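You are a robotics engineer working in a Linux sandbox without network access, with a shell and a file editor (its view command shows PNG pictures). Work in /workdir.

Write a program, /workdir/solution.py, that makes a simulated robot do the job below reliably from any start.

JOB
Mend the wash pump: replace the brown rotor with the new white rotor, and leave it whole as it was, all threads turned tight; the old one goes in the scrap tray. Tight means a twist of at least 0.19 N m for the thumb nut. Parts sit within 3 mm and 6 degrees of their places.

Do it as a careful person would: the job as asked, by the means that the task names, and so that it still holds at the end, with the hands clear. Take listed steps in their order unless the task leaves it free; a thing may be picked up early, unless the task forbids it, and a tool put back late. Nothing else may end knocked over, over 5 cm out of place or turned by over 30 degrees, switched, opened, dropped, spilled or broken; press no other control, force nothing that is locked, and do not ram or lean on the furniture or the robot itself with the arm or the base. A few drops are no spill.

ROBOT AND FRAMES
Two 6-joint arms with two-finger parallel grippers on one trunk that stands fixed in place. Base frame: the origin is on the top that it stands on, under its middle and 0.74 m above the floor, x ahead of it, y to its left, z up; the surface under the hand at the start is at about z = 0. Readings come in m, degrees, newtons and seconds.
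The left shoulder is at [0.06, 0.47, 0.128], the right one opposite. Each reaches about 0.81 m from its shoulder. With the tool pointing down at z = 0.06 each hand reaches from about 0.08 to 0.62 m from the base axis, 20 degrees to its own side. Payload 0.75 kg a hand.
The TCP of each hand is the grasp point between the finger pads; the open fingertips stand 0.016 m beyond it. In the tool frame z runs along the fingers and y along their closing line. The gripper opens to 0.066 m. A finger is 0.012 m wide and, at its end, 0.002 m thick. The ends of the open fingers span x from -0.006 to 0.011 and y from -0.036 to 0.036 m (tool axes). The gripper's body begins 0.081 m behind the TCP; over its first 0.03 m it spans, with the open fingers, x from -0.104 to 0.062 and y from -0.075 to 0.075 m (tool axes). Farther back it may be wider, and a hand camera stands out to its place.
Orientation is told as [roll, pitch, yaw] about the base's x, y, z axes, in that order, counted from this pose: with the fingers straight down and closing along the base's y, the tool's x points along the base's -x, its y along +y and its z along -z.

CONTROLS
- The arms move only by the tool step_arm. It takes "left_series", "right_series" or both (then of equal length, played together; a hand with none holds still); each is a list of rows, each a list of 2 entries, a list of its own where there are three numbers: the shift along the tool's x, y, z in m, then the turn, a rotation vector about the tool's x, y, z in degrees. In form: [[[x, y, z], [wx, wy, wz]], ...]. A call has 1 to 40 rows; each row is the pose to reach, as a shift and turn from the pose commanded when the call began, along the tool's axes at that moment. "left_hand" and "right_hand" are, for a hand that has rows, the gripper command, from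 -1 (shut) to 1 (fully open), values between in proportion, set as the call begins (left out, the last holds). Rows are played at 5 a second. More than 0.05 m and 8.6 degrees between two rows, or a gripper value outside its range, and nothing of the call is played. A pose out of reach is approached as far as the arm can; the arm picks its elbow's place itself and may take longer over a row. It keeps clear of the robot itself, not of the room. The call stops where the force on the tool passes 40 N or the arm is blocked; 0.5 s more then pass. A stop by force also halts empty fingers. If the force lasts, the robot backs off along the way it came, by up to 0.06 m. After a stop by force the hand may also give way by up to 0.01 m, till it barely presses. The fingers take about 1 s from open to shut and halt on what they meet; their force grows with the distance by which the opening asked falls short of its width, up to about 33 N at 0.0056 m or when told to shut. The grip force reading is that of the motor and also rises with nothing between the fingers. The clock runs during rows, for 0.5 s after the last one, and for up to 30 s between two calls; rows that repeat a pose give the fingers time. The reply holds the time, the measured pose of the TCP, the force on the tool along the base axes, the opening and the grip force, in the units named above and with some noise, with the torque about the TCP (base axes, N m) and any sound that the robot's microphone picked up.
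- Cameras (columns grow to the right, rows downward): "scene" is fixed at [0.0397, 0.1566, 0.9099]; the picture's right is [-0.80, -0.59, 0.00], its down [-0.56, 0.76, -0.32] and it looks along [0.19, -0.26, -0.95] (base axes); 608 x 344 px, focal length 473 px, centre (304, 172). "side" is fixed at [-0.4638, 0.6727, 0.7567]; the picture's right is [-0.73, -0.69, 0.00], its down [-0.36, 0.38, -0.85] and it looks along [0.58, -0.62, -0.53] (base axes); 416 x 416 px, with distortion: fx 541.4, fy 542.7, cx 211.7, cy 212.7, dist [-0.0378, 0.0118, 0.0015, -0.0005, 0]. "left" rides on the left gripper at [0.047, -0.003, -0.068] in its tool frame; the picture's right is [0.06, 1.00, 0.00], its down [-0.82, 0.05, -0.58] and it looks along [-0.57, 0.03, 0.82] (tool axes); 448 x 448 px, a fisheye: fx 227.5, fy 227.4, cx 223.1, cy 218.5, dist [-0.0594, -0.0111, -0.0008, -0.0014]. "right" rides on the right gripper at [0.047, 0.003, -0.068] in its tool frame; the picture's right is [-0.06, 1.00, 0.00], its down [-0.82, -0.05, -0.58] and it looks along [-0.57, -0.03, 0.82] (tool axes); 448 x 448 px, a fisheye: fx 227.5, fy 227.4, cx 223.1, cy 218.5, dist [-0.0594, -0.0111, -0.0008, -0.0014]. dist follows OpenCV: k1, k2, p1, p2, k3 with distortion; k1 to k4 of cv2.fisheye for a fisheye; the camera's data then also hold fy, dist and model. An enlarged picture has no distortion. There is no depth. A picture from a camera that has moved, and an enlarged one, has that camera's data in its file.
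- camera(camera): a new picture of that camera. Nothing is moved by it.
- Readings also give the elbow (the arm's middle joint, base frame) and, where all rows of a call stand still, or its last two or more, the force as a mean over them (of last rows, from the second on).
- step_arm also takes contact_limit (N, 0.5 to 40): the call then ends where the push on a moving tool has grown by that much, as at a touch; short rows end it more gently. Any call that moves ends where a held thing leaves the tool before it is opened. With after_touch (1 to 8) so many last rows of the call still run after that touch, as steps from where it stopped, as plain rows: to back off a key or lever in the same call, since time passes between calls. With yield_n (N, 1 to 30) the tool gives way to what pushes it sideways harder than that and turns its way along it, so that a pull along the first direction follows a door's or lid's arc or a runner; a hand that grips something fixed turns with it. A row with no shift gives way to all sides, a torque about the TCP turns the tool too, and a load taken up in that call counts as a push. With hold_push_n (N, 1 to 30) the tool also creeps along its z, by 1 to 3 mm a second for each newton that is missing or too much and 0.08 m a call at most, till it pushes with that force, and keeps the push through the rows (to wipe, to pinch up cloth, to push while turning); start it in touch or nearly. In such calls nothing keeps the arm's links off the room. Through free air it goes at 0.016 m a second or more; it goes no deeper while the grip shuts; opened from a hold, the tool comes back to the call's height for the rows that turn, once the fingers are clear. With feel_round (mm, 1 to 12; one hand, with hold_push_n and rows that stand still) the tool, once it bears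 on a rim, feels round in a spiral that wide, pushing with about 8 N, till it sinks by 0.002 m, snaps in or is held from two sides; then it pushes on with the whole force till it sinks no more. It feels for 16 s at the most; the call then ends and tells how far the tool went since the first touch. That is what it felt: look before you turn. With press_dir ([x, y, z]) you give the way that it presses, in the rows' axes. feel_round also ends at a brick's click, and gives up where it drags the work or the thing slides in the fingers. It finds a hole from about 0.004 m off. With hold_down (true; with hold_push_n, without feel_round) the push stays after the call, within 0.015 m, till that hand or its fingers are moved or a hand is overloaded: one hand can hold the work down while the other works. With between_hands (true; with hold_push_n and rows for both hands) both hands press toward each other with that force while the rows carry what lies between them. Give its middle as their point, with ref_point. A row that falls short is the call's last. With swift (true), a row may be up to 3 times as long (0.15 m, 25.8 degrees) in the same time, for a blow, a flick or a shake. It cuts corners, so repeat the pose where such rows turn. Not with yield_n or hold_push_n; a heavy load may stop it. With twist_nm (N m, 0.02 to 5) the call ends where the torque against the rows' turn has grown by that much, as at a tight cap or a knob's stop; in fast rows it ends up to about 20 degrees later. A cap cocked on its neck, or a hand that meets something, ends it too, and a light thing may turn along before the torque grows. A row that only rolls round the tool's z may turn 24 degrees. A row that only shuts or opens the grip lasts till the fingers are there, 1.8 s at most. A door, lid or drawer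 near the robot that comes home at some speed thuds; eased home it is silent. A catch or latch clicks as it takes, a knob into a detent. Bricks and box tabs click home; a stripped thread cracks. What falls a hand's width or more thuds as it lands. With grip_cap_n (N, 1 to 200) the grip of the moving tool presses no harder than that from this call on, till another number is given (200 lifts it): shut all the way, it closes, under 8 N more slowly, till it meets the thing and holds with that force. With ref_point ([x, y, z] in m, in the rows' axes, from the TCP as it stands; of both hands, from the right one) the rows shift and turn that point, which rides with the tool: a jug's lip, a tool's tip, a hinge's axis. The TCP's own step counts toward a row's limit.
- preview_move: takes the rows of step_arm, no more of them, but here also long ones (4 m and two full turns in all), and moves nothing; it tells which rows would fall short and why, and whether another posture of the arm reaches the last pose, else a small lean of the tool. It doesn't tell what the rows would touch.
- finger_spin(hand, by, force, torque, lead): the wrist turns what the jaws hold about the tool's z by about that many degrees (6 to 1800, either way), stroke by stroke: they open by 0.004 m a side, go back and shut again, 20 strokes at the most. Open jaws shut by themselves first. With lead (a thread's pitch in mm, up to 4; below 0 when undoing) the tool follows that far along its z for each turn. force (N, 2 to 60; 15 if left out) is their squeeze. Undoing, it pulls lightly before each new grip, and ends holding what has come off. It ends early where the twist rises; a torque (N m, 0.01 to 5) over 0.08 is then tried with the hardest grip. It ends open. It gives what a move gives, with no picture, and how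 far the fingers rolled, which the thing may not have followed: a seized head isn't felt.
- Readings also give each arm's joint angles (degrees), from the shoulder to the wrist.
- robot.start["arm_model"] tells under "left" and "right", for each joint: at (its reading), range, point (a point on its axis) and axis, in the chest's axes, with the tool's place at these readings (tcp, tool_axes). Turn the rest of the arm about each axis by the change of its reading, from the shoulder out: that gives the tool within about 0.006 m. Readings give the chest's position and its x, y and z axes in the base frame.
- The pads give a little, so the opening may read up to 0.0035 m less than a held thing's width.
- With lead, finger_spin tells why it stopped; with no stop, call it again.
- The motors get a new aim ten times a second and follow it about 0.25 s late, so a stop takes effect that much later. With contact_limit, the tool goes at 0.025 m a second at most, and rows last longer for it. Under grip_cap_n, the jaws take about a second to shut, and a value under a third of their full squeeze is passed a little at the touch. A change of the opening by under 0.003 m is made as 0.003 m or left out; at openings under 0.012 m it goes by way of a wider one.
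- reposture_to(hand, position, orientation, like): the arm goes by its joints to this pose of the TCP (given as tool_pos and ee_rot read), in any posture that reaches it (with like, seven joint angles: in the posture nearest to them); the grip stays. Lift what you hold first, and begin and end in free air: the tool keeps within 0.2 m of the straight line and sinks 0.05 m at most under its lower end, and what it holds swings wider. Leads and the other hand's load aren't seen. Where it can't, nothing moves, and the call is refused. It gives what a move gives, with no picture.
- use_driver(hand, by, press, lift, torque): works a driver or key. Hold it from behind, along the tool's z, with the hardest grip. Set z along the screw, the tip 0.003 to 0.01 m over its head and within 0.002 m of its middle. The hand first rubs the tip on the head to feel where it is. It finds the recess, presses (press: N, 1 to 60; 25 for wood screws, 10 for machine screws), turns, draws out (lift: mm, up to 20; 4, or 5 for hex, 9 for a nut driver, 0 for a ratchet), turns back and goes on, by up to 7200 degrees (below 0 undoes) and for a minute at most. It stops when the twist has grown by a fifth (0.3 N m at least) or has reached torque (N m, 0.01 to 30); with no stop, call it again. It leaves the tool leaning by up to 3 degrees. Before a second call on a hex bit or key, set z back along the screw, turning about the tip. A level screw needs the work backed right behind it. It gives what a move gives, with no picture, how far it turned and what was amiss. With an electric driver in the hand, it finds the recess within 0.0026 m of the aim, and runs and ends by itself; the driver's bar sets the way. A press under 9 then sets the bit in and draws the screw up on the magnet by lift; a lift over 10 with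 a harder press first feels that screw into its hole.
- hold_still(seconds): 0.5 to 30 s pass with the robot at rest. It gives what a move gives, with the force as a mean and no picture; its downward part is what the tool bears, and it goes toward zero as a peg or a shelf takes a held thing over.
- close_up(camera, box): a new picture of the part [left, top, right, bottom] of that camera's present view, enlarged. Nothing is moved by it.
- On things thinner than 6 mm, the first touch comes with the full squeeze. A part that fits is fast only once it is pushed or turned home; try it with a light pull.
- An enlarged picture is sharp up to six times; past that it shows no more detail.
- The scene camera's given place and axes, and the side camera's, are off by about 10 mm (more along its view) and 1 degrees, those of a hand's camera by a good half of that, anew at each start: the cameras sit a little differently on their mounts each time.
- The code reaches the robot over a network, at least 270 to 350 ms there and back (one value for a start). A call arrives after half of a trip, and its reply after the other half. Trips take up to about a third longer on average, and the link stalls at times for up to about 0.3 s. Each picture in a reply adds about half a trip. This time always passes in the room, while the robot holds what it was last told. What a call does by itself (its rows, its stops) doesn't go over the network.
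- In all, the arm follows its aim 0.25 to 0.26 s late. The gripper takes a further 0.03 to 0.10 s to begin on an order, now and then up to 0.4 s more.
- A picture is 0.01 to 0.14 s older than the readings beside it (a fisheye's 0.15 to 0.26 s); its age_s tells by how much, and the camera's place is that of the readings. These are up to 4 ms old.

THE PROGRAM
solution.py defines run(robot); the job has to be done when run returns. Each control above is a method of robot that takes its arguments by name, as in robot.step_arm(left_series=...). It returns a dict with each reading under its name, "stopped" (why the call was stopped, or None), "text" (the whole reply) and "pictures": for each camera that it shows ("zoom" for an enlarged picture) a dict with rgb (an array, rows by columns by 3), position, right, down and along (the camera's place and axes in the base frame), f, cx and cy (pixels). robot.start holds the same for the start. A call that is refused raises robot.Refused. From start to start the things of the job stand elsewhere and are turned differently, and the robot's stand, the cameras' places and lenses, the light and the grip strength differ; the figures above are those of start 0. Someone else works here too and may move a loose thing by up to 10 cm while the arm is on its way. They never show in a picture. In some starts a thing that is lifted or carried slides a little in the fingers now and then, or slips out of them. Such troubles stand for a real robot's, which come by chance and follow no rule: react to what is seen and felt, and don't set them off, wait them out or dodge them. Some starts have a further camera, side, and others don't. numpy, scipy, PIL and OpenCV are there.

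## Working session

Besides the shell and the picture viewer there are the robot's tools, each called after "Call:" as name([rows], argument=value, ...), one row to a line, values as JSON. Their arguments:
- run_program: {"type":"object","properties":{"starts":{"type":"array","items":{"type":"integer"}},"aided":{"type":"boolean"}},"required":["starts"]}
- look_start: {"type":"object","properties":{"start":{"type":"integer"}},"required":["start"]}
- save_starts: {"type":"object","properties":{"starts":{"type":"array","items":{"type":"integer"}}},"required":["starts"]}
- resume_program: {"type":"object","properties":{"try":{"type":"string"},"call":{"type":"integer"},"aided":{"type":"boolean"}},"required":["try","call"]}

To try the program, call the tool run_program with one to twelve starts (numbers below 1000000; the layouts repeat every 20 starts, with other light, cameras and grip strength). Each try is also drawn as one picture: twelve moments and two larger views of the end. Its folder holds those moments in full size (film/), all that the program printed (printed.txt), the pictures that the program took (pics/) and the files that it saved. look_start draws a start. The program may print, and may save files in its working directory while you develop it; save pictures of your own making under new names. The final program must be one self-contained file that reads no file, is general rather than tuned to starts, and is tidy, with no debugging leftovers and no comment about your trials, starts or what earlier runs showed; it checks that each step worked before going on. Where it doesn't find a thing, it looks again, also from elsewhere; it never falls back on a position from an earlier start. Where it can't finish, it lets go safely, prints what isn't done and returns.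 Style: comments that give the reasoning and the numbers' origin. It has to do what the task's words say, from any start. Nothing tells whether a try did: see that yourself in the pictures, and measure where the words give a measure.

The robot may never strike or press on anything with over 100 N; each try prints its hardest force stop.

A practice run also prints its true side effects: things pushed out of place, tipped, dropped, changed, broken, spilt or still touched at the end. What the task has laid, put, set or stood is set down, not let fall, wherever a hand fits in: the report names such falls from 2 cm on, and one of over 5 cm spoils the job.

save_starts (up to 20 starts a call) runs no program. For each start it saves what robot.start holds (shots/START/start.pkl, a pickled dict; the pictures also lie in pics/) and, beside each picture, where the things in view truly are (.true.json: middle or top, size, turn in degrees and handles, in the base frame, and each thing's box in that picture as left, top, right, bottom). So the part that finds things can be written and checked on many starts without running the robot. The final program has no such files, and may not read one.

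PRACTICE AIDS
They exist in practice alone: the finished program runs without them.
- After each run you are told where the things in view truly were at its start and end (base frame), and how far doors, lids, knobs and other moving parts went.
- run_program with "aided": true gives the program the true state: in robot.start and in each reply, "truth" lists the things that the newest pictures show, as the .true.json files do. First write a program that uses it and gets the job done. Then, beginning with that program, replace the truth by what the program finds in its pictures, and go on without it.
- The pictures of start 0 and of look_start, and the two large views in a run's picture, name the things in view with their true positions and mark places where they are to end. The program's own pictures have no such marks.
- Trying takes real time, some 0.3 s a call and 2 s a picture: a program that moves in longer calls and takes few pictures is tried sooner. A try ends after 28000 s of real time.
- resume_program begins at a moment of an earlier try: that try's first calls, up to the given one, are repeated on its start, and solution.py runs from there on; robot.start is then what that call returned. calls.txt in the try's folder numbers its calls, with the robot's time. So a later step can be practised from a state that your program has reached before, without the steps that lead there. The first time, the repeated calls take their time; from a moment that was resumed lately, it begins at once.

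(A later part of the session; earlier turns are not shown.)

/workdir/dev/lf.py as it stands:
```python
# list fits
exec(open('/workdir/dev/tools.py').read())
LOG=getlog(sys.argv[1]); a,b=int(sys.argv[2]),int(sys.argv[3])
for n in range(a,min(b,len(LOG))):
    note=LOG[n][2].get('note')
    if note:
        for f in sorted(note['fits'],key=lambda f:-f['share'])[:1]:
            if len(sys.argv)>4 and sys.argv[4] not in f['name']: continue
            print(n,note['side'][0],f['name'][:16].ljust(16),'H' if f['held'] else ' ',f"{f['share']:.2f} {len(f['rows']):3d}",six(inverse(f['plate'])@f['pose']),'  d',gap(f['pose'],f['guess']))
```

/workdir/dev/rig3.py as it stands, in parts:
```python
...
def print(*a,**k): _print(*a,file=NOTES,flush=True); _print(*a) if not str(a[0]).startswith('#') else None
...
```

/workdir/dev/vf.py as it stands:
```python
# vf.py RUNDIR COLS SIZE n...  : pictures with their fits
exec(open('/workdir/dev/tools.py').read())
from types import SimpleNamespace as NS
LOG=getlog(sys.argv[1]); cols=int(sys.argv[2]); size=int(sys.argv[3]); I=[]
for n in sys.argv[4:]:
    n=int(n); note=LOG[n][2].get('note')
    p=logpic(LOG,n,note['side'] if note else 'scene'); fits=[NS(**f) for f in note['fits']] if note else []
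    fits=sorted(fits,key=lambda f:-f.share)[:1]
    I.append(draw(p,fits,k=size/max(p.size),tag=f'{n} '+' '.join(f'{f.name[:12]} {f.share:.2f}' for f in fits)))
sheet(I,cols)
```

```bash
cd /workdir; cat /tmp/mock5.txt | cut -c1-200; for s in 41 59; do echo == $s; grep -v "^#[0-9]* \(stroke\|twist\|down\)" runs/020_start$s/notes.txt | awk '/INJECT/{c++} c>=1' | tail -60 | cut -c1-220; done
```

```text
== (0, 500, 0.25) FAIL calls 210 cpu 45
   81 set first thumb nut [184. 192.   7.] 0 -> 0
   136 set second thumb nut [184. 256.   7.] 0 -> 0
   157 DROP housing [122. -89.  29.] 90
   157 >> the left arm was stopped: held thing left the tool; trying again
   207 >> there is no free place for the housing; trying again
   208 >> there is no free place for the housing; trying again
   209 >> Stopped, since there is no free place for the housing. Not done: take off the housing, take off the diffuser ring, put the brown rotor in the scrap tray, put in the white rotor, put in the d
   210 >> there is no free place for the housing; trying again
   210 >> there is no free place for the housing; trying again
== (1, 501, 0.25) FAIL calls 203 cpu 45
   92 DROP first thumb nut [263. 137.   7.] 180
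   92 >> the left arm was stopped: held thing left the tool; trying again
   127 set first thumb nut [216. 192.  12.] 97 -> 90
   148 DROP first thumb nut [169. 221.   7.] 180
   148 >> the left arm was stopped: held thing left the tool; trying again
   178 set first thumb nut [216. 192.  12.] 97 -> 90
   199 DROP first thumb nut [246. 148.   7.] 180
   199 >> Stopped, since the left arm was stopped: held thing left the tool. Not done: take off the first thumb nut, take off the second thumb nut, take off the housing, take off the diffuser ring, pu
== (2, 502, 0.25) ok calls 617 cpu 98
   128 DROP second thumb nut [107. -29.   7.] 180
   280 DROP diffuser ring [125. 182.  13.] 180
   306 DROP diffuser ring [231. 171.  23.] 90
== (3, 503, 0.25) ok calls 537 cpu 56
   293 DROP diffuser ring [ 91. 285.  13.] 180
== (4, 504, 0.25) ok calls 455 cpu 40
== (5, 505, 0.25) ok calls 459 cpu 47
== (6, 506, 0.25) ok calls 601 cpu 74
   230 DROP brown rotor [124. -39.  23.] 0
   328 DROP diffuser ring [317. 226.  23.] 90
   352 DROP diffuser ring [296. 242.  13.] 180
== (7, 507, 0.25) ok calls 541 cpu 60
   204 DROP diffuser ring [166.  -6.  13.] 180
   231 DROP diffuser ring [147.  31.  12.] 0
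   362 DROP housing [174. 218.  29.] 90
   !! hit mast take_off>take>straddle>travel -13.0
   !! hit mast take_off>take>straddle -13.0
   !! hit motor put_in>take>straddle -9.0
== (8, 508, 0.25) ok calls 645 cpu 88
   226 DROP brown rotor [268. 259.  15.] 75
   288 DROP brown rotor [358.  31.  23.] 180
   319 DROP brown rotor [282.  19.  23.] 180
== (9, 509, 0.25) ok calls 625 cpu 98
   91 DROP first thumb nut [172.  86.   7.] 0
   245 DROP brown rotor [273.  -7.  15.] 75
   408 DROP diffuser ring [149. 129.  12.] 0
== (10, 510, 0.25) ok calls 656 cpu 99
   204 DROP diffuser ring [309. -76.  23.] 90
   402 DROP housing [128. 175.  29.] 90
   476 DROP first thumb nut [304. 204.   7.] 180
== (11, 511, 0.25) ok calls 646 cpu 92
   183 DROP diffuser ring [292. 273.  13.] 180
   355 DROP diffuser ring [323. 280.  13.] 180
   469 DROP housing [270. 526.  29.] 90
== (12, 512, 0.25) FAIL calls 168 cpu 67
   91 DROP first thumb nut [369. 131.  12.] 90
   91 >> the left arm was stopped: held thing left the tool; trying again
   119 >> the first thumb nut is nowhere to be seen; trying again
   143 >> the first thumb nut is nowhere to be seen; trying again
   167 >> Stopped, since the first thumb nut is nowhere to be seen. Not done: take off the first thumb nut, take off the second thumb nut, take off the housing, take off the diffuser ring, put the bro
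== (13, 513, 0.25) ok calls 518 cpu 59
   156 DROP housing [249. -15.  29.] 90
== (14, 514, 0.25) ok calls 555 cpu 89
   175 DROP housing [366. 115.  29.] 90
   202 DROP housing [401.  42.  28.] 0
   262 DROP brown rotor [368. 145.  15.] 75
== (15, 515, 0.25) ok calls 516 cpu 57
   156 DROP housing [364. 121.  27.] 120
   212 DROP housing [153. 340.  28.] 0
   !! hit housing back_off -6.8
== (16, 516, 0.25) ok calls 564 cpu 87
   150 DROP second thumb nut [270. -10.   7.] 180
   271 DROP diffuser ring [189. 128.  12.] 0
   407 DROP housing [ 62. 247.  28.] 0
== (17, 517, 0.25) ok calls 613 cpu 100
   145 DROP second thumb nut [297.  -7.   7.] 0
   208 DROP diffuser ring [266. -24.  13.] 180
   330 DROP brown rotor [316. -11.  23.] 0
== (18, 518, 0.25) ok calls 595 cpu 82
   225 DROP brown rotor [201. 242.  23.] 0
   316 DROP white rotor [203.  -9.  23.] 0
   341 DROP white rotor [194.   8.  15.] 75
== (19, 519, 0.25) ok calls 697 cpu 107
   90 DROP first thumb nut [229. 218.   7.] 180
   411 DROP first thumb nut [193. 215.   7.] 180
   493 DROP first thumb nut [269. 274.   7.] 180
== 41
#316 INJECT white rotor top [ 154.09 -114.33   45.46] 0.0
injected slip white rotortop; trying again
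#316 t=831 back_off right
#318 t=836 search white rotor
#324 t=851 identify left white rotor 
#330 identify white rotor [209.55  -0.75  27.18] | t58 y-68 z7 1.00/0.29 c0.79/0.66 -14 | t0 y0 z-3 0.53/0.47 c0.91/0.65 -10 | t90 y-33 z14 0.56/0.33 c0.77/0.83 -51 | t81 y170 z7 0.53/0.45 c0.83/0.11 -160
#332 t=875 identify right white rotor 
#338 identify white rotor [ 161.35 -122.09   39.04] | t1 y-0 z1 0.46/0.30 c0.29/0.15 -339
#342 t=900 identify left white rotor 
#348 identify white rotor [237.61  -1.52  34.97] | t31 y30 z3 0.87/0.30 c0.73/0.58 -20 | t89 y104 z7 0.48/0.12 c0.85/0.49 -123
#350 t=921 search white rotor
#350 t=921 identify left white rotor  
#356 identify white rotor [220.86  17.06  67.79] | t1 y-5 z30 0.43/0.27 c0.95/0.29 -129
#359 t=935 identify left white rotor 
#364 identify white rotor [217.26  24.58 105.26] | t10 y124 z68 0.60/0.29 c0.94/0.31 -140 | t18 y-64 z70 0.49/0.15 c0.95/0.32 -136 | t82 y170 z4 0.45/0.36 c0.91/0.49 -31 | t30 y-122 z75 0.48/0.11 c0.95/0.15 -246
#366 t=957 identify right white rotor 
#372 identify white rotor [ 161.34 -121.93   39.17] | t1 y-0 z1 0.47/0.31 c0.30/0.15 -324
#375 t=980 identify right white rotor 
#381 identify white rotor [221.25 -21.36  19.16] | t67 y105 z4 0.55/0.33 c0.81/0.40 -71 | t65 y-104 z5 0.48/0.50 c0.75/0.64 -36
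#388 t=1016 identify right white rotor 
#394 t=1034 identify left white rotor 
the white rotor is nowhere to be seen; trying again
#404 t=1064 back_off left
#404 t=1064 search white rotor
#404 t=1064 identify left white rotor  
#411 identify white rotor [220.65  16.95  67.89] | t0 y2 z30 0.44/0.27 c0.79/0.42 -109
#414 t=1083 identify left white rotor 
#419 identify white rotor [205.61  -0.65  28.03] | t54 y-85 z6 0.69/0.20 c0.84/0.61 -18 | t82 y170 z2 0.42/0.44 c0.91/0.33 -58 | t31 y-116 z76 0.47/0.00 c0.85/0.00 -16 | t0 y-1 z66 0.44/0.18 c0.90/0.14 -105
#421 t=1106 identify right white rotor 
#427 identify white rotor [ 161.   -122.03   38.96] | t1 y-0 z1 0.47/0.36 c0.29/0.13 -347
#436 t=1145 identify right white rotor 
#442 t=1163 identify left white rotor 
the white rotor is nowhere to be seen; trying again
#452 t=1194 back_off left
#452 t=1194 search white rotor
#452 t=1194 identify left white rotor  
#459 identify white rotor [220.5   17.55  83.03] | t0 y4 z45 0.40/0.20 c0.41/0.48 -186
#462 t=1213 identify left white rotor 
#467 identify white rotor [217.45  22.89 105.28] | t11 y125 z68 0.57/0.24 c0.92/0.35 -148 | t14 y-122 z68 0.55/0.16 c0.88/0.29 -134 | t90 y115 z11 0.45/0.81 c0.92/0.67 1
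#472 t=1242 search white rotor
#477 t=1258 identify left white rotor 
#482 t=1272 identify right white rotor 
#488 identify white rotor [ 161.12 -121.99   39.05] | t1 y-0 z1 0.48/0.28 c0.29/0.13 -360
#491 t=1295 identify right white rotor 
#498 identify white rotor [236.8   12.84  38.92] | t0 y-0 z1 0.88/0.26 c0.79/0.32 -49
#503 t=1328 search white rotor
#503 t=1328 identify left white rotor  
#509 identify white rotor [220.8   17.14  81.37] | t1 y-1 z43 0.42/0.31 c0.84/0.46 -115
#512 t=1342 identify left white rotor 
#518 identify white rotor [222.57 -22.58  16.33] | t87 y101 z14 0.44/0.55 c0.95/0.58 -27
#520 t=1369 identify right white rotor 
#526 identify white rotor [ 161.21 -122.15   38.69] | t1 y-0 z1 0.47/0.30 c0.40/0.16 -304
#530 t=1394 identify left white rotor 
#536 identify white rotor [214.43  26.68 108.81] | t9 y-58 z71 0.72/0.13 c0.93/0.40 -99 | t16 y120 z70 0.55/0.17 c0.98/0.45 -136 | t31 y-150 z74 0.51/0.25 c0.89/0.47 -118 | t180 y-176 z108 0.45/0.34 c0.84/0.65 -104
#538 t=1416 identify right white rotor 
#549 t=1447 identify right white rotor 
#555 t=1466 identify left white rotor 
Stopped, since the white rotor is nowhere to be seen. Not done: put in the white rotor, put in the diffuser ring, put in the housing, screw on the first thumb nut, screw on the second thumb nut, check that the first thum
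#565 t=1496 back_off left
real 1786 cpu 138
== 59
#99 INJECT first thumb nut top [278.07 134.16 129.33] 0.0
injected slip first thumb nuttop; trying again
#99 t=243 back_off left
#101 t=249 search first thumb nut
#101 t=249 identify left first thumb nut  
#110 t=262 identify left first thumb nut 
#115 identify first thumb nut [211.21  84.01  16.29] | t92 y90 z17 0.52/0.37 c0.62/0.33 -104
#115 t=275 identify left first thumb nut 
#121 t=293 identify right first thumb nut 
#129 t=312 identify left first thumb nut 
#132 t=330 identify left first thumb nut 
#137 identify first thumb nut [208.5  123.04  21.66] | t72 y94 z19 0.57/0.55 c0.57/0.17 -150 | t99 y86 z22 0.54/0.62 c0.58/0.38 -51
#139 t=353 search first thumb nut
#142 t=357 identify left first thumb nut 
#147 identify first thumb nut [208.49 122.98  21.42] | t72 y94 z19 0.59/0.55 c0.57/0.17 -147 | t99 y89 z21 0.51/0.62 c0.58/0.38 -55
#149 t=375 search first thumb nut
#152 t=379 identify left first thumb nut 
#157 identify first thumb nut [208.44 123.29  21.36] | t72 y93 z19 0.59/0.55 c0.56/0.16 -156 | t99 y89 z21 0.53/0.62 c0.58/0.38 -53
the first thumb nut cannot be made out; trying again
#159 t=398 back_off left
#160 t=401 search first thumb nut
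#163 t=404 identify left first thumb nut 
#168 identify first thumb nut [208.3  123.05  21.32] | t72 y93 z19 0.57/0.55 c0.57/0.17 -152 | t99 y86 z22 0.54/0.62 c0.57/0.36 -54
#170 t=422 search first thumb nut
#173 t=425 identify left first thumb nut 
#178 identify first thumb nut [208.73 122.62  20.04] | t72 y94 z18 0.55/0.55 c0.58/0.17 -155 | t99 y86 z22 0.54/0.62 c0.59/0.38 -49
#180 t=444 search first thumb nut
#183 t=447 identify left first thumb nut 
#188 identify first thumb nut [208.67 123.08  21.05] | t72 y94 z19 0.58/0.55 c0.57/0.16 -156 | t99 y89 z21 0.53/0.62 c0.59/0.37 -53
the first thumb nut cannot be made out; trying again
#190 t=464 back_off left
#191 t=468 search first thumb nut
#194 t=471 identify left first thumb nut 
#199 identify first thumb nut [210.12 122.62  19.6 ] | t99 y89 z21 0.55/0.62 c0.58/0.38 -49 | t72 y94 z17 0.55/0.55 c0.58/0.17 -154
#201 t=488 search first thumb nut
#204 t=492 identify left first thumb nut 
#209 identify first thumb nut [208.38 123.08  21.1 ] | t72 y94 z19 0.58/0.55 c0.57/0.16 -154 | t100 y86 z22 0.54/0.62 c0.59/0.39 -48
#211 t=510 search first thumb nut
#214 t=513 identify left first thumb nut 
#219 identify first thumb nut [208.32 123.21  21.22] | t72 y93 z19 0.57/0.55 c0.57/0.16 -158 | t99 y86 z21 0.54/0.62 c0.59/0.36 -53
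Stopped, since the first thumb nut cannot be made out. Not done: take off the first thumb nut, take off the second thumb nut, take off the housing, take off the diffuser ring, put the brown rotor in the scrap tray, put i
#221 t=531 back_off left
real 736 cpu 97
```

```bash
cd /workdir; grep -n "search white\|identify white" runs/020_start41/notes.txt | head -3; OMP_NUM_THREADS=1 python dev/lf.py /workdir/runs/020_start41 0 340 white;  OMP_NUM_THREADS=1 python dev/vf.py /workdir/runs/020_start41 4 448 $(OMP_NUM_THREADS=1 python dev/lf.py /workdir/runs/020_start41 0 340 white | awk '{print $1}' | tr '\n' ' ') 335
```

```text
3:#3 t=9 search white rotor
6:#25 identify white rotor [ 153.52 -112.73   38.55] | t0 y-0 z1 1.00/0.88 c0.98/0.78 179 | t25 y-147 z-1 0.41/0.70 c0.98/0.84 13
60:#318 t=836 search white rotor
23 r white rotor        1.00  90 [ -65.14 -129.21    0.55    0.25    0.06    1.5 ]   d [-0.42  0.06  0.61  0.25  0.05 -0.  ]
25 r white rotor        0.88 106 [ -66.31 -128.91   -0.79    0.54    0.4     1.47]   d [-1.16  0.33 -1.34  0.3   0.34 -0.02]
27 r white rotor        0.99  90 [ -64.84 -129.06   -0.02    0.59   -0.12    1.48]   d [ 1.47 -0.19  0.77  0.03 -0.52  0.01]
302 r white rotor        0.99  89 [ -64.81 -129.61   -0.28    0.55   -0.12    1.49]   d [ 0.02 -0.56 -0.26 -0.03 -0.    0.  ]
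307 r white rotor        0.99  89 [ -64.58 -129.45    0.03    0.7    -0.2     1.49]   d [ 0.24  0.16  0.31  0.14 -0.08 -0.  ]
313 r white rotor      H 0.82  89 [ -64.48 -130.92   22.46    0.1    -0.01    1.43]   d [-0.28 -0.35  0.04 -0.27  0.25  0.  ]
328 l white rotor        1.00   9 [ 16.05  -0.17   7.02  53.38 -29.2  -58.12]   d [ 3.33 -0.24  1.41  1.7   3.02  4.76]
330 l white rotor        0.47  30 [-13.25 -16.46  -3.97   0.4    0.06   1.5 ]   d [-1.37 -5.86 -1.34  0.35 -0.16 -0.01]
336 r white rotor        0.46  89 [ -56.83 -138.9     1.04   -0.56   -0.3     1.49]   d [ 1.35 -2.82  2.33 -0.56 -0.29 -0.01]
338 r white rotor        0.30 106 [ -56.84 -138.11   -2.52    0.02    0.      3.56]   d [ 0.01  0.79 -3.56  0.57  0.31  2.07]
```

View /workdir/pics/m.png

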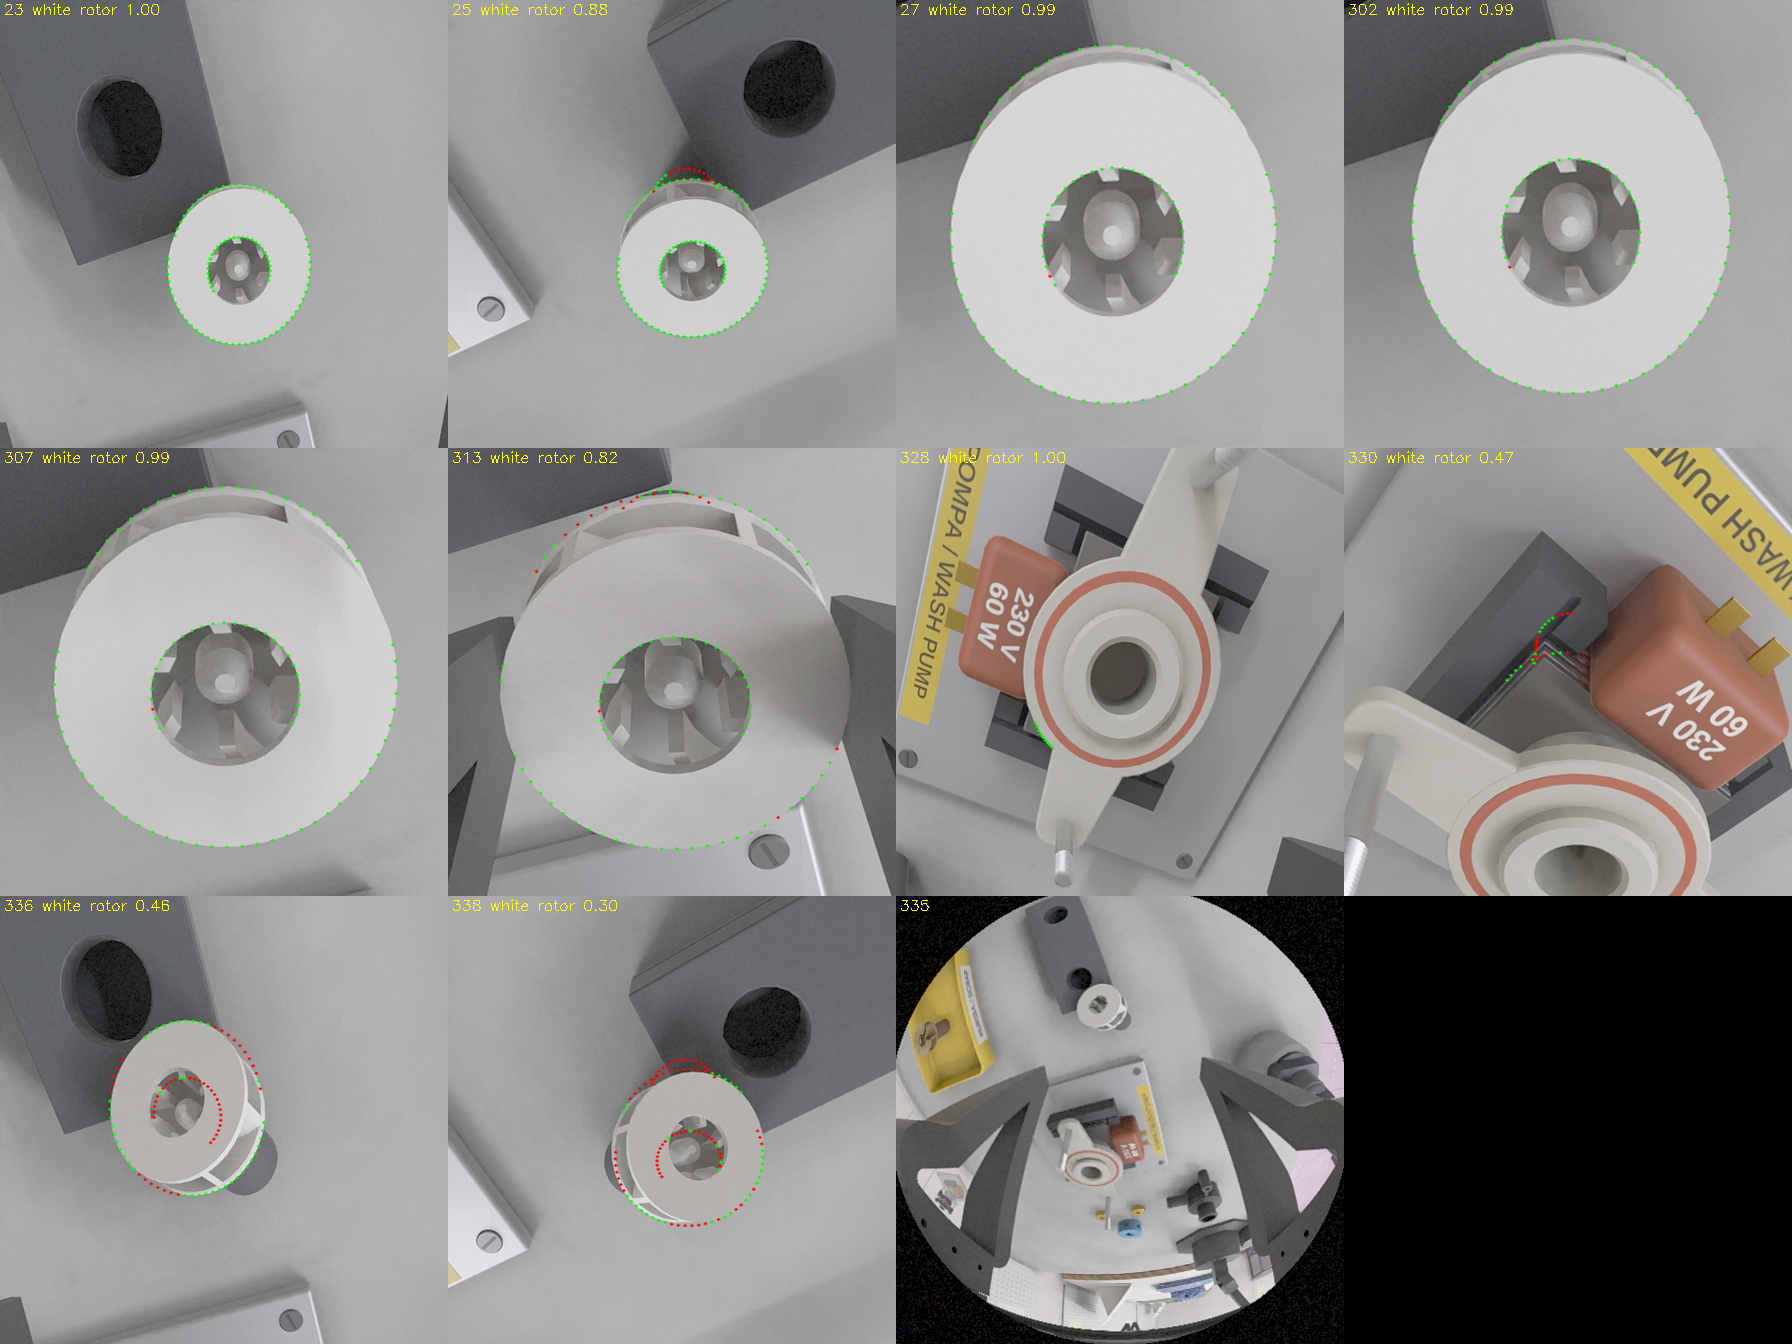

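```bash
cd /workdir; for s in 40 51 56; do echo == $s; grep -v "^#[0-9]* \(stroke\|twist\|down\)" runs/020_start$s/notes.txt | awk '/INJECT/{c++} c>=1' | tail -48 | cut -c1-220; done
```

```text
== 40
#197 identify housing [193.07 235.02  34.39] | t136 y-136 z49 0.90/0.85 c1.00/1.00 341 | t44 y44 z26 0.81/0.59 c0.98/0.88 169 | t145 y-137 z65 0.40/0.30 c0.80/0.58 -206
#200 t=565 plan_righting left housing
the fingers have not closed on the housing; trying again
#209 t=611 back_off left
#214 t=623 search housing
#217 t=627 identify left housing 
#222 identify housing [208.68 244.53  36.51] | t142 y-116 z52 0.94/0.96 c0.99/1.00 401 | t35 y62 z25 0.65/0.78 c0.94/0.89 177 | t16 y57 z19 0.43/0.33 c0.91/0.84 -152 | t122 y60 z55 0.43/0.38 c0.76/0.90 -130
#225 t=655 plan_righting left housing
#235 STOP step_arm stopped in row 8 (left hand): the force on the tool passed its limit at 40 N (the readings are from after the stop); the commanded pose is now the measured one
the left arm was stopped: stopped in row 8 (left hand): the force on the tool passed its limit at 40 N (the readings are from after the stop); the commanded pose is now the measured one; trying again
#235 t=700 back_off left
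#240 t=711 search housing
#243 t=715 identify left housing 
#248 identify housing [211.72 245.7   37.01] | t151 y-129 z54 0.91/0.96 c0.99/1.00 363 | t151 y51 z54 0.92/0.86 c0.98/0.88 302 | t29 y51 z27 0.84/0.72 c0.97/0.87 233 | t23 y-128 z20 0.56/0.67 c1.00/0.81 75
#251 t=739 plan_righting left housing
#264 t=800 lift left housing
#266 t=802 park left
#274 t=831 search housing
the left arm has no clear way; trying again
#275 t=834 back_off left
#276 t=853 search housing
#279 t=872 identify left housing 
#284 identify housing [ 39.92 133.32  20.16] | t0 y101 z0 0.89/0.81 c1.00/0.94 386 | t0 y-79 z0 0.84/0.74 c0.97/0.90 295 | t1 y-1 z1 0.44/0.38 c0.87/0.68 -173 | t1 y-178 z1 0.43/0.34 c0.82/0.57 -240
#287 t=895 STEP 7 take off the diffuser ring
#302 t=936 lift left diffuser ring
#305 t=940 park left
#317 t=970 STEP 8 put the brown rotor in the scrap tray
#318 t=977 calibrate right
#339 t=1013 search brown rotor
#339 t=1013 identify right brown rotor  
#346 identify brown rotor [170.93  41.03  73.87] | t1 y-1 z36 0.67/0.71 c0.82/0.89 63
#360 t=1062 lift right brown rotor
#368 INJECT brown rotor carry [158.04 -16.13 146.56] 0.0
injected slip brown rotorcarry; trying again
#368 t=1079 back_off right
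#369 t=1082 search brown rotor
#373 t=1088 identify right brown rotor 
#378 identify brown rotor [175.15 -88.24  15.14] | t77 y44 z6 0.85/0.79 c0.68/0.64 118 | t107 y-162 z23 0.53/0.24 c0.61/0.56 -173
#384 t=1113 plan_righting right brown rotor
there is no room to take the fallen brown rotor; trying again
#384 t=1113 back_off right
#390 t=1128 plan_righting right brown rotor
there is no room to take the fallen brown rotor; trying again
#390 t=1128 back_off right
#396 t=1144 plan_righting right brown rotor
Stopped, since there is no room to take the fallen brown rotor. Not done: put the brown rotor in the scrap tray, put in the white rotor, put in the diffuser ring, put in the housing, screw on the first thumb nut, screw o
#396 t=1144 back_off right
real 1609 cpu 193
== 51
#248 INJECT brown rotor top [264.97  99.3  103.21] 0.0
injected slip brown rotortop; trying again
#248 t=615 back_off right
#250 t=620 search brown rotor
#250 t=620 identify right brown rotor  
#261 t=644 identify left brown rotor 
#264 t=650 identify left brown rotor 
#266 t=655 identify left brown rotor 
#271 t=667 identify left brown rotor 
#273 t=671 identify left brown rotor 
#277 t=681 identify right brown rotor 
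#285 t=701 identify left brown rotor 
#287 t=706 identify left brown rotor 
#293 identify brown rotor [384.99  73.79  19.91] | t75 y-149 z10 0.49/0.75 c0.57/0.74 -3
#300 t=734 plan_righting left brown rotor
there is no room to take the fallen brown rotor; trying again
#300 t=734 back_off left
#308 t=756 plan_righting left brown rotor
there is no room to take the fallen brown rotor; trying again
#308 t=756 back_off left
#318 t=785 plan_righting left brown rotor
Stopped, since there is no room to take the fallen brown rotor. Not done: put the brown rotor in the scrap tray, put in the white rotor, put in the diffuser ring, put in the housing, screw on the first thumb nut, screw o
#318 t=785 back_off left
real 1052 cpu 69
== 56
#126 INJECT first thumb nut carry [128.04 147.15 174.15] 0.0
injected slip first thumb nutcarry; trying again
#126 t=316 back_off left
#127 t=318 search first thumb nut
#132 t=328 identify left first thumb nut 
#138 identify first thumb nut [127.12 146.58   8.82] | t0 y0 z1 0.92/0.82 c1.00/0.84 147 | t172 y-180 z19 0.59/0.64 c1.00/1.00 58 | t92 y-169 z11 0.42/0.38 c1.00/0.97 -42 | t151 y-10 z17 0.41/0.36 c1.00/0.87 -72
#142 t=353 STEP 5 take off the second thumb nut
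#185 t=489 lift left second thumb nut
#188 t=493 park left
#200 t=521 STEP 6 take off the housing
#215 t=563 lift left housing
#223 INJECT housing carry [142.52  68.99 189.29] 0.0
injected slip housingcarry; trying again
#223 t=578 back_off left
#224 t=581 search housing
#228 t=587 identify left housing 
#233 identify housing [139.19  84.15  67.9 ] | t120 y-17 z78 0.46/0.50 c0.92/0.88 -33 | t66 y-11 z87 0.47/0.72 c0.71/0.98 30
#237 t=614 plan_righting left housing
#248 t=653 lift left housing
#251 t=658 park left
#263 t=688 STEP 7 take off the diffuser ring
#280 t=738 lift left diffuser ring
#283 t=743 park left
#294 t=767 STEP 8 put the brown rotor in the scrap tray
#312 t=819 lift right brown rotor
#315 t=824 scrap right
#335 t=867 STEP 9 put in the white rotor
#339 check white rotor [-244.76 -148.13  -34.68   -0.47    0.38   -4.48]
#348 t=915 lift right white rotor
#353 INJECT white rotor top [ -74.23 -137.8    44.35] 0.0
injected slip white rotortop; trying again
#353 t=925 back_off right
#355 t=930 search white rotor
#360 t=940 identify right white rotor 
#365 identify white rotor [ -75.08 -137.64   36.02] | t0 y-2 z-2 0.97/0.87 c0.97/0.75 168
#368 check white rotor [-243.68 -148.2   -34.2    -0.44    0.41   -7.16]
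the right arm has no clear way; trying again
#369 t=956 back_off right
#375 check white rotor [-243.67 -148.3   -34.35   -0.48    0.32   -7.16]
the right arm has no clear way; trying again
#376 t=970 back_off right
#382 check white rotor [-243.7  -148.45  -34.34   -0.5     0.36   -7.16]
#389 t=1004 lift right white rotor
#391 t=1007 seat right
Stopped, since the right arm has no clear way. Not done: put in the white rotor, put in the diffuser ring, put in the housing, screw on the first thumb nut, screw on the second thumb nut, check that the first thumb nut i
#391 t=1007 back_off right
#392 t=1016 park right
real 1246 cpu 92
```

```bash
cd /workdir; export OMP_NUM_THREADS=1; python dev/lf.py /workdir/runs/020_start40 185 290 housing;python dev/lf.py /workdir/runs/020_start40 338 400 brown; python dev/lf.py /workdir/runs/020_start51 248 400 brown;  python dev/vf.py /workdir/runs/020_start40 4 448 195 197 200 206 222 231 248 257 377 378 383 384; cp pics/m.png pics/m1.png; python dev/vf.py /workdir/runs/020_start51 4 448 290 291 293 300
```

```text
189 l housing            0.57 115 [  -0.76    0.98    3.69    0.22   -0.61 -141.59]   d [-11.27  12.89   4.02  -0.38  -0.31  -3.09]
191 l housing            0.41  61 [ -8.34  10.25  64.06 109.54  59.78  29.87]   d [7.4  9.54 3.82 3.78 3.77 3.45]
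195 l housing            0.90 222 [  31.17  204.95   48.66 -142.62  -73.35   64.71]   d [  3.17   4.58  -9.23 -10.1   13.09   5.53]
197 l housing            0.85 235 [  32.05  205.2    48.02 -142.86  -73.09   66.55]   d [ 0.88  0.22 -0.64 -1.19  0.66  0.15]
199 l housing            0.90 207 [  31.52  204.63   48.39 -142.75  -73.4    65.17]   d [-0.54 -0.55  0.37  0.83 -0.55 -0.03]
204 l housing            0.85 227 [  30.92  204.29   48.89 -142.81  -73.25   65.47]   d [-0.61 -0.33  0.49 -0.2   0.12 -0.05]
214 l housing            0.12 208 [  27.31  205.62   43.49 -140.96  -77.52   66.02]   d [-3.58  1.42 -5.39  0.55  0.36  3.05]
220 l housing            0.94 225 [ 30.06 222.43  52.31 124.79  69.59 -12.13]   d [ 0.16 -1.51 -5.11  6.17  4.34 -5.24]
222 l housing            0.96 219 [ 30.5  222.63  52.05 124.54  69.57 -13.  ]   d [ 0.44  0.18 -0.26 -0.45  0.51 -0.12]
224 l housing            0.91 225 [ 30.25 222.48  52.54 124.65  69.51 -12.36]   d [-0.25 -0.15  0.48  0.23 -0.43  0.08]
229 l housing            0.90 230 [ 30.12 222.3   52.26 124.58  69.71 -12.91]   d [-0.13 -0.17 -0.28 -0.12  0.43  0.01]
240 l housing            0.29 233 [ 33.44 218.29  50.66 130.58  70.66 -11.68]   d [ 3.21 -4.09 -1.6   5.63  1.03 -1.57]
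246 l housing            0.92 238 [  38.98  221.23   54.45   66.48 -142.96   31.22]   d [ 2.72 -2.68 -4.39 -1.91 22.33 -7.07]
248 l housing            0.96 158 [ 39.09 221.34  54.84 140.83  64.91 -27.3 ]   d [ 0.13  0.09  0.41 -0.68 -0.   -0.37]
250 l housing            0.85 260 [ 39.01 221.23  54.74 141.1   65.6  -27.4 ]   d [-0.08 -0.11 -0.1   0.52  0.3   0.26]
260 l housing            0.75 242 [ 39.24 221.03  54.82 140.53  65.47 -28.08]   d [ 0.23 -0.21  0.08 -0.63  0.34  0.06]
266 l housing          H 0.98  58 [ 46.84 228.68  79.6  140.96  65.01 -30.03]   d [ 6.42  7.99  0.22  0.02  1.11 -0.63]
269 l housing          H 0.98  57 [-105.67  147.28   87.1   -37.65   55.68   74.16]   d [ 0.87  0.78 -0.69  0.63 -0.25  0.13]
282 l housing            0.89 246 [-132.54   94.91    0.16   -0.28    0.09  102.62]   d [ 0.64  0.21 -0.39 -0.22 -0.14  1.12]
284 l housing            0.81 243 [-132.03   94.98    0.4     0.16    0.02  102.62]   d [0.51 0.06 0.24 0.29 0.26 0.  ]
286 l housing            0.78 248 [-133.06   94.21    0.54   -0.24    0.31  102.52]   d [-1.05 -0.74  0.14 -0.42 -0.1  -0.1 ]
339 r brown rotor        0.13  90 [ 0.86 -3.37 33.57  0.02  0.1   0.  ]   d [ 0.77 -3.39  1.57  0.02  0.1   0.  ]
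343 r brown rotor        0.67  89 [ 1.14  5.68 35.88 -0.72 -0.54  0.38]   d [-0.05  0.57  3.8  -0.7  -0.54 -0.14]
346 r brown rotor        0.71  92 [ 0.77  6.04 34.77 -2.31 -0.06  0.14]   d [-0.37  0.37 -1.11 -1.57  0.51 -0.25]
350 r brown rotor        0.79  90 [ 0.81  3.15 35.62 -5.    0.01  0.11]   d [-0.03 -2.9   0.85 -2.69  0.14 -0.03]
357 r brown rotor        0.76  89 [ 0.49  2.98 35.27 -5.58  0.58  0.08]   d [-0.32 -0.16 -0.35 -0.57  0.58 -0.05]
363 r brown rotor      H 0.66 118 [ 0.78  0.36 83.94 -6.71  1.36  0.32]   d [ 0.69 -1.51  0.62 -0.64  0.65 -0.06]
376 r brown rotor        0.85 149 [-10.42 -91.13   6.37  75.49  18.19  28.75]   d [ 0.74  0.4  -2.13  3.13 -2.08 -1.38]
378 r brown rotor        0.79 140 [-11.2  -90.48   5.85  76.37  14.82  32.85]   d [-0.76  0.66 -0.53  2.21 -4.32  1.02]
380 r brown rotor        0.75 150 [-10.23 -91.4    7.43  76.06  16.71  30.52]   d [ 0.95 -0.94  1.58 -1.09  2.48 -0.6 ]
386 r brown rotor        0.74 148 [-10.46 -91.48   7.32  76.66  14.73  33.07]   d [-0.23 -0.07 -0.11  1.42 -2.58  0.7 ]
392 r brown rotor        0.75 148 [-10.31 -91.57   7.32  76.22  16.36  30.97]   d [ 0.15 -0.1   0.   -1.12  2.14 -0.57]
255 r brown rotor        0.25 110 [-0.81 -5.24 68.65 -0.15  0.07  0.91]   d [-0.63 -5.22  4.6  -0.19  0.03 -0.07]
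276 l brown rotor        0.45 139 [ 22.83 173.97  53.9  140.43  80.79  12.29]   d [ 4.54 -2.61  6.4  -3.35 -3.25 -0.34]
281 r brown rotor        0.40 141 [ 183.4  -229.72   37.1    84.9   -70.38  -55.7 ]   d [-2.5   4.01  8.67  0.1   1.33 -1.33]
291 l brown rotor        0.49 126 [ 123.73  -62.64   10.21    0.92 -103.64 -133.58]   d [-2.39  4.25 -5.45 -1.03  6.1   1.23]
293 l brown rotor        0.75 116 [ 123.37  -61.21    7.1     1.6  -105.09 -132.25]   d [-0.36  1.44 -3.11 -1.27 -0.38  0.47]
295 l brown rotor        0.60 123 [ 122.94  -61.99    6.31    1.27 -105.44 -132.21]   d [-0.43 -0.78 -0.79 -0.21  0.05 -0.27]
303 l brown rotor        0.57 124 [ 122.54  -61.76    5.6     1.41 -105.32 -132.19]   d [-0.4   0.23 -0.71  0.06 -0.02  0.12]
311 l brown rotor        0.58 128 [ 122.62  -61.52    5.79    1.04 -105.46 -132.33]   d [ 0.07  0.24  0.19 -0.04  0.07 -0.3 ]Traceback (most recent call last):
  File "/workdir/dev/vf.py", line 7, in <module>
    p=logpic(LOG,n,note['side'] if note else 'scene'); fits=[NS(**f) for f in note['fits']] if note else []
  File "<string>", line 28, in logpic
IndexError: list index out of range
```

View /workdir/pics/m1.png

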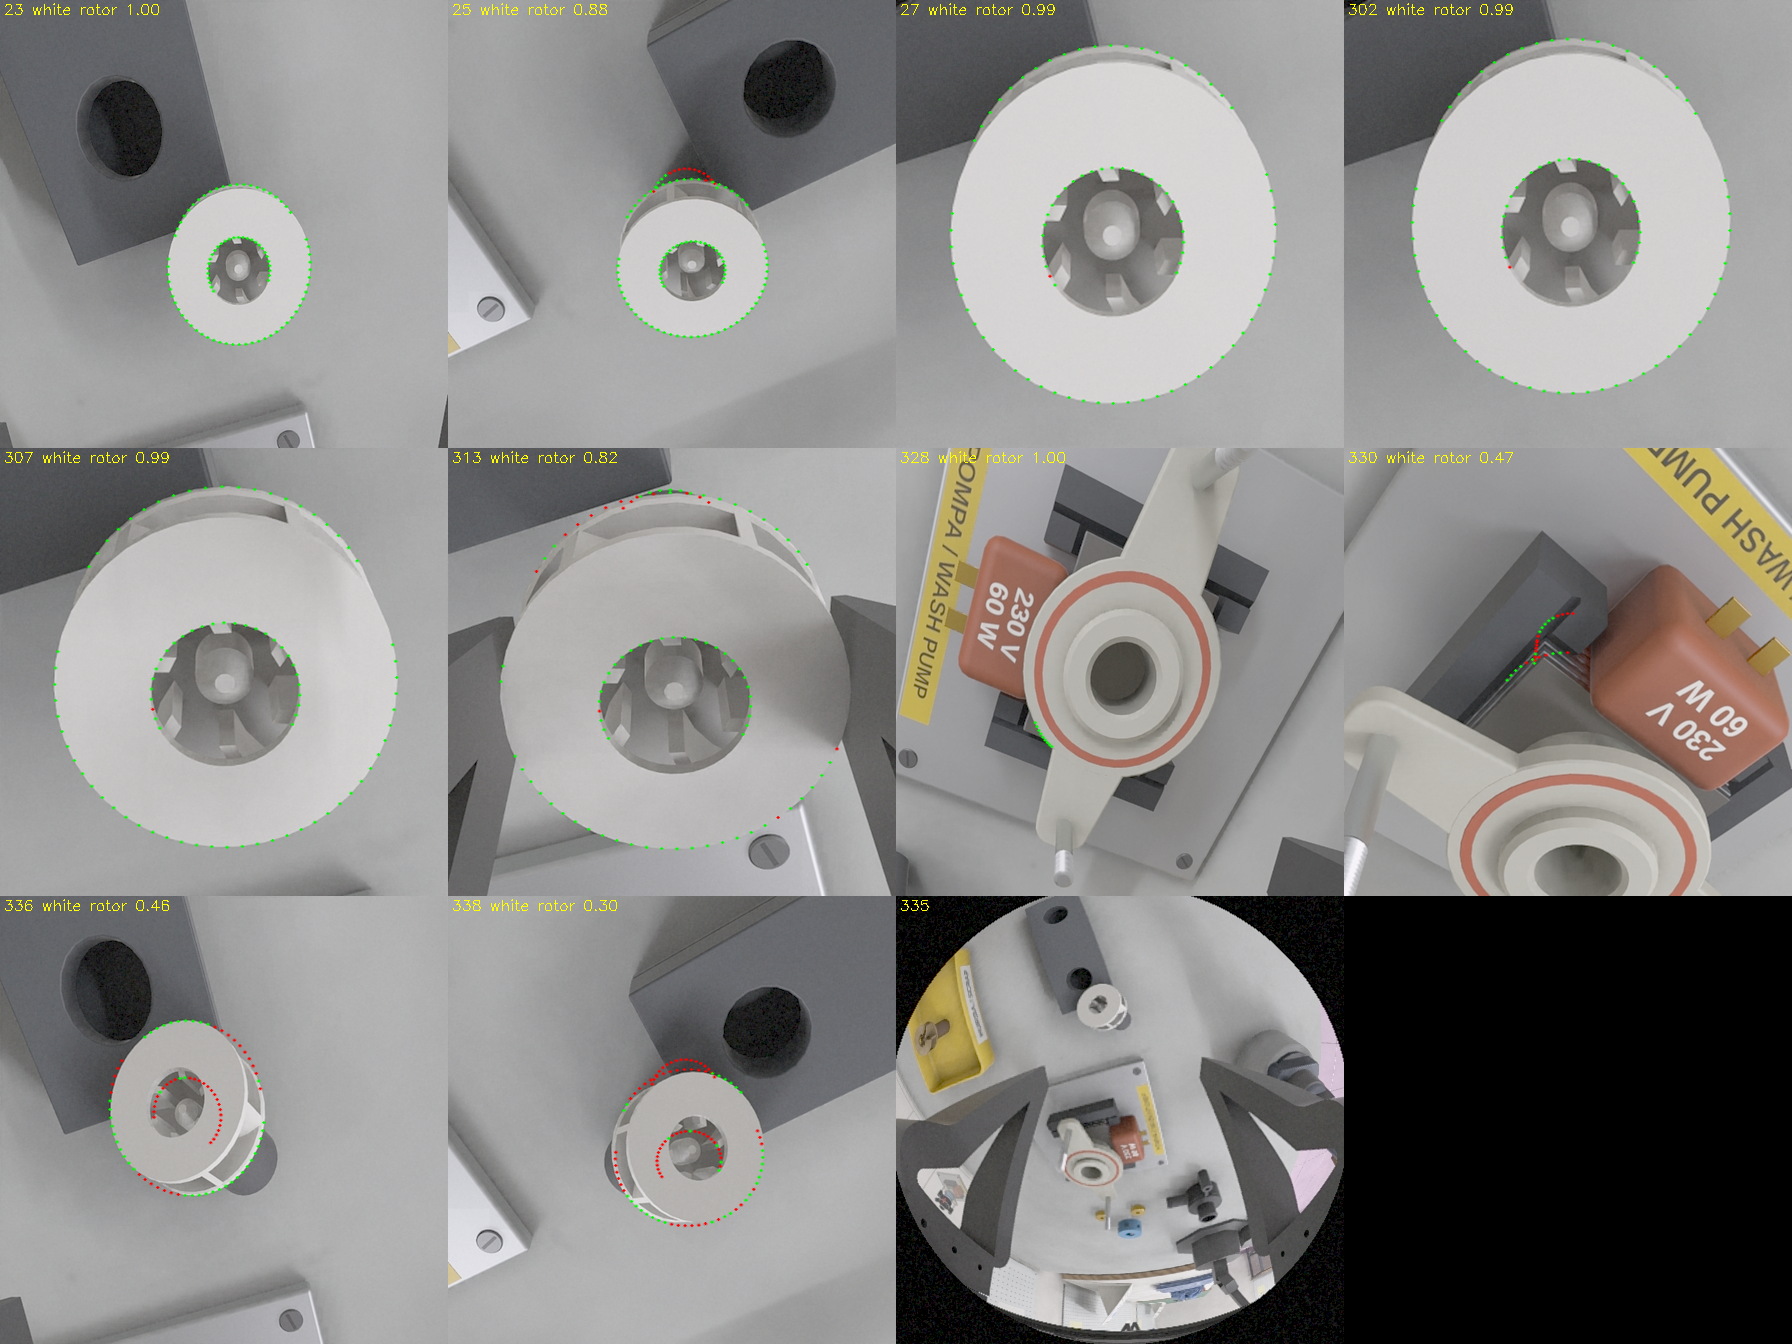

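```bash
cd /workdir; export OMP_NUM_THREADS=1; python dev/vf.py /workdir/runs/020_start40 4 400 195 200 204 229 260 339 350 363 378 384 && cp pics/m.png pics/m1.png; python dev/vf.py /workdir/runs/020_start51 4 400 290 293 300; python - <<'EOF'
import cv2,numpy as np
a=cv2.imread('/workdir/pics/m1.png'); b=cv2.imread('/workdir/pics/m.png'); print(a.shape,b.shape)
a[800:,800:]=b[:,400:1200]; cv2.imwrite('/workdir/pics/m.png',a)
EOF
```

```text
(1200, 1600, 3) (400, 1600, 3)
```

```bash
cd /workdir && wc -l src/*.py && ls dev | head -80
```

```text
   91 src/10_geometry.py
  296 src/20_picture.py
  286 src/30_parts.py
  309 src/40_arm.py
  189 src/50_bench.py
  229 src/60_job.py
  553 src/70_mend.py
 1953 total
b.sh
ba0.py
base.py
c1.py
drops.py
drops_all.pkl
e1.py
e2.py
e3.py
e4.py
e5.py
e6.py
e7.py
e8.py
ed.py
exp_drop.py
exp_slip.py
job.py
kin.py
lay.py
lf.py
lp.py
m1.py
m2.py
m3.py
m4.py
m5.py
m6.py
mock.py
mont.py
prof.py
res.py
resume.py
rig.py
rig2.py
rig3.py
solution_018.py
src_v16
src_v18
src_v20
t1.py
t10.py
t11.py
t12.py
t13.pkl
t13.py
t14.py
t15.py
t16.py
t17.py
t18.py
t19.py
t2.py
t20.py
t21.py
t22.py
t23.py
t24.py
t25.py
t26.py
t3.py
t4.py
t5.py
t6.py
t7.py
t8.py
t9.py
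tools.py
track.py
tt.py
vf.py
views.pkl
x1.py
x2.py
xb.sh
```

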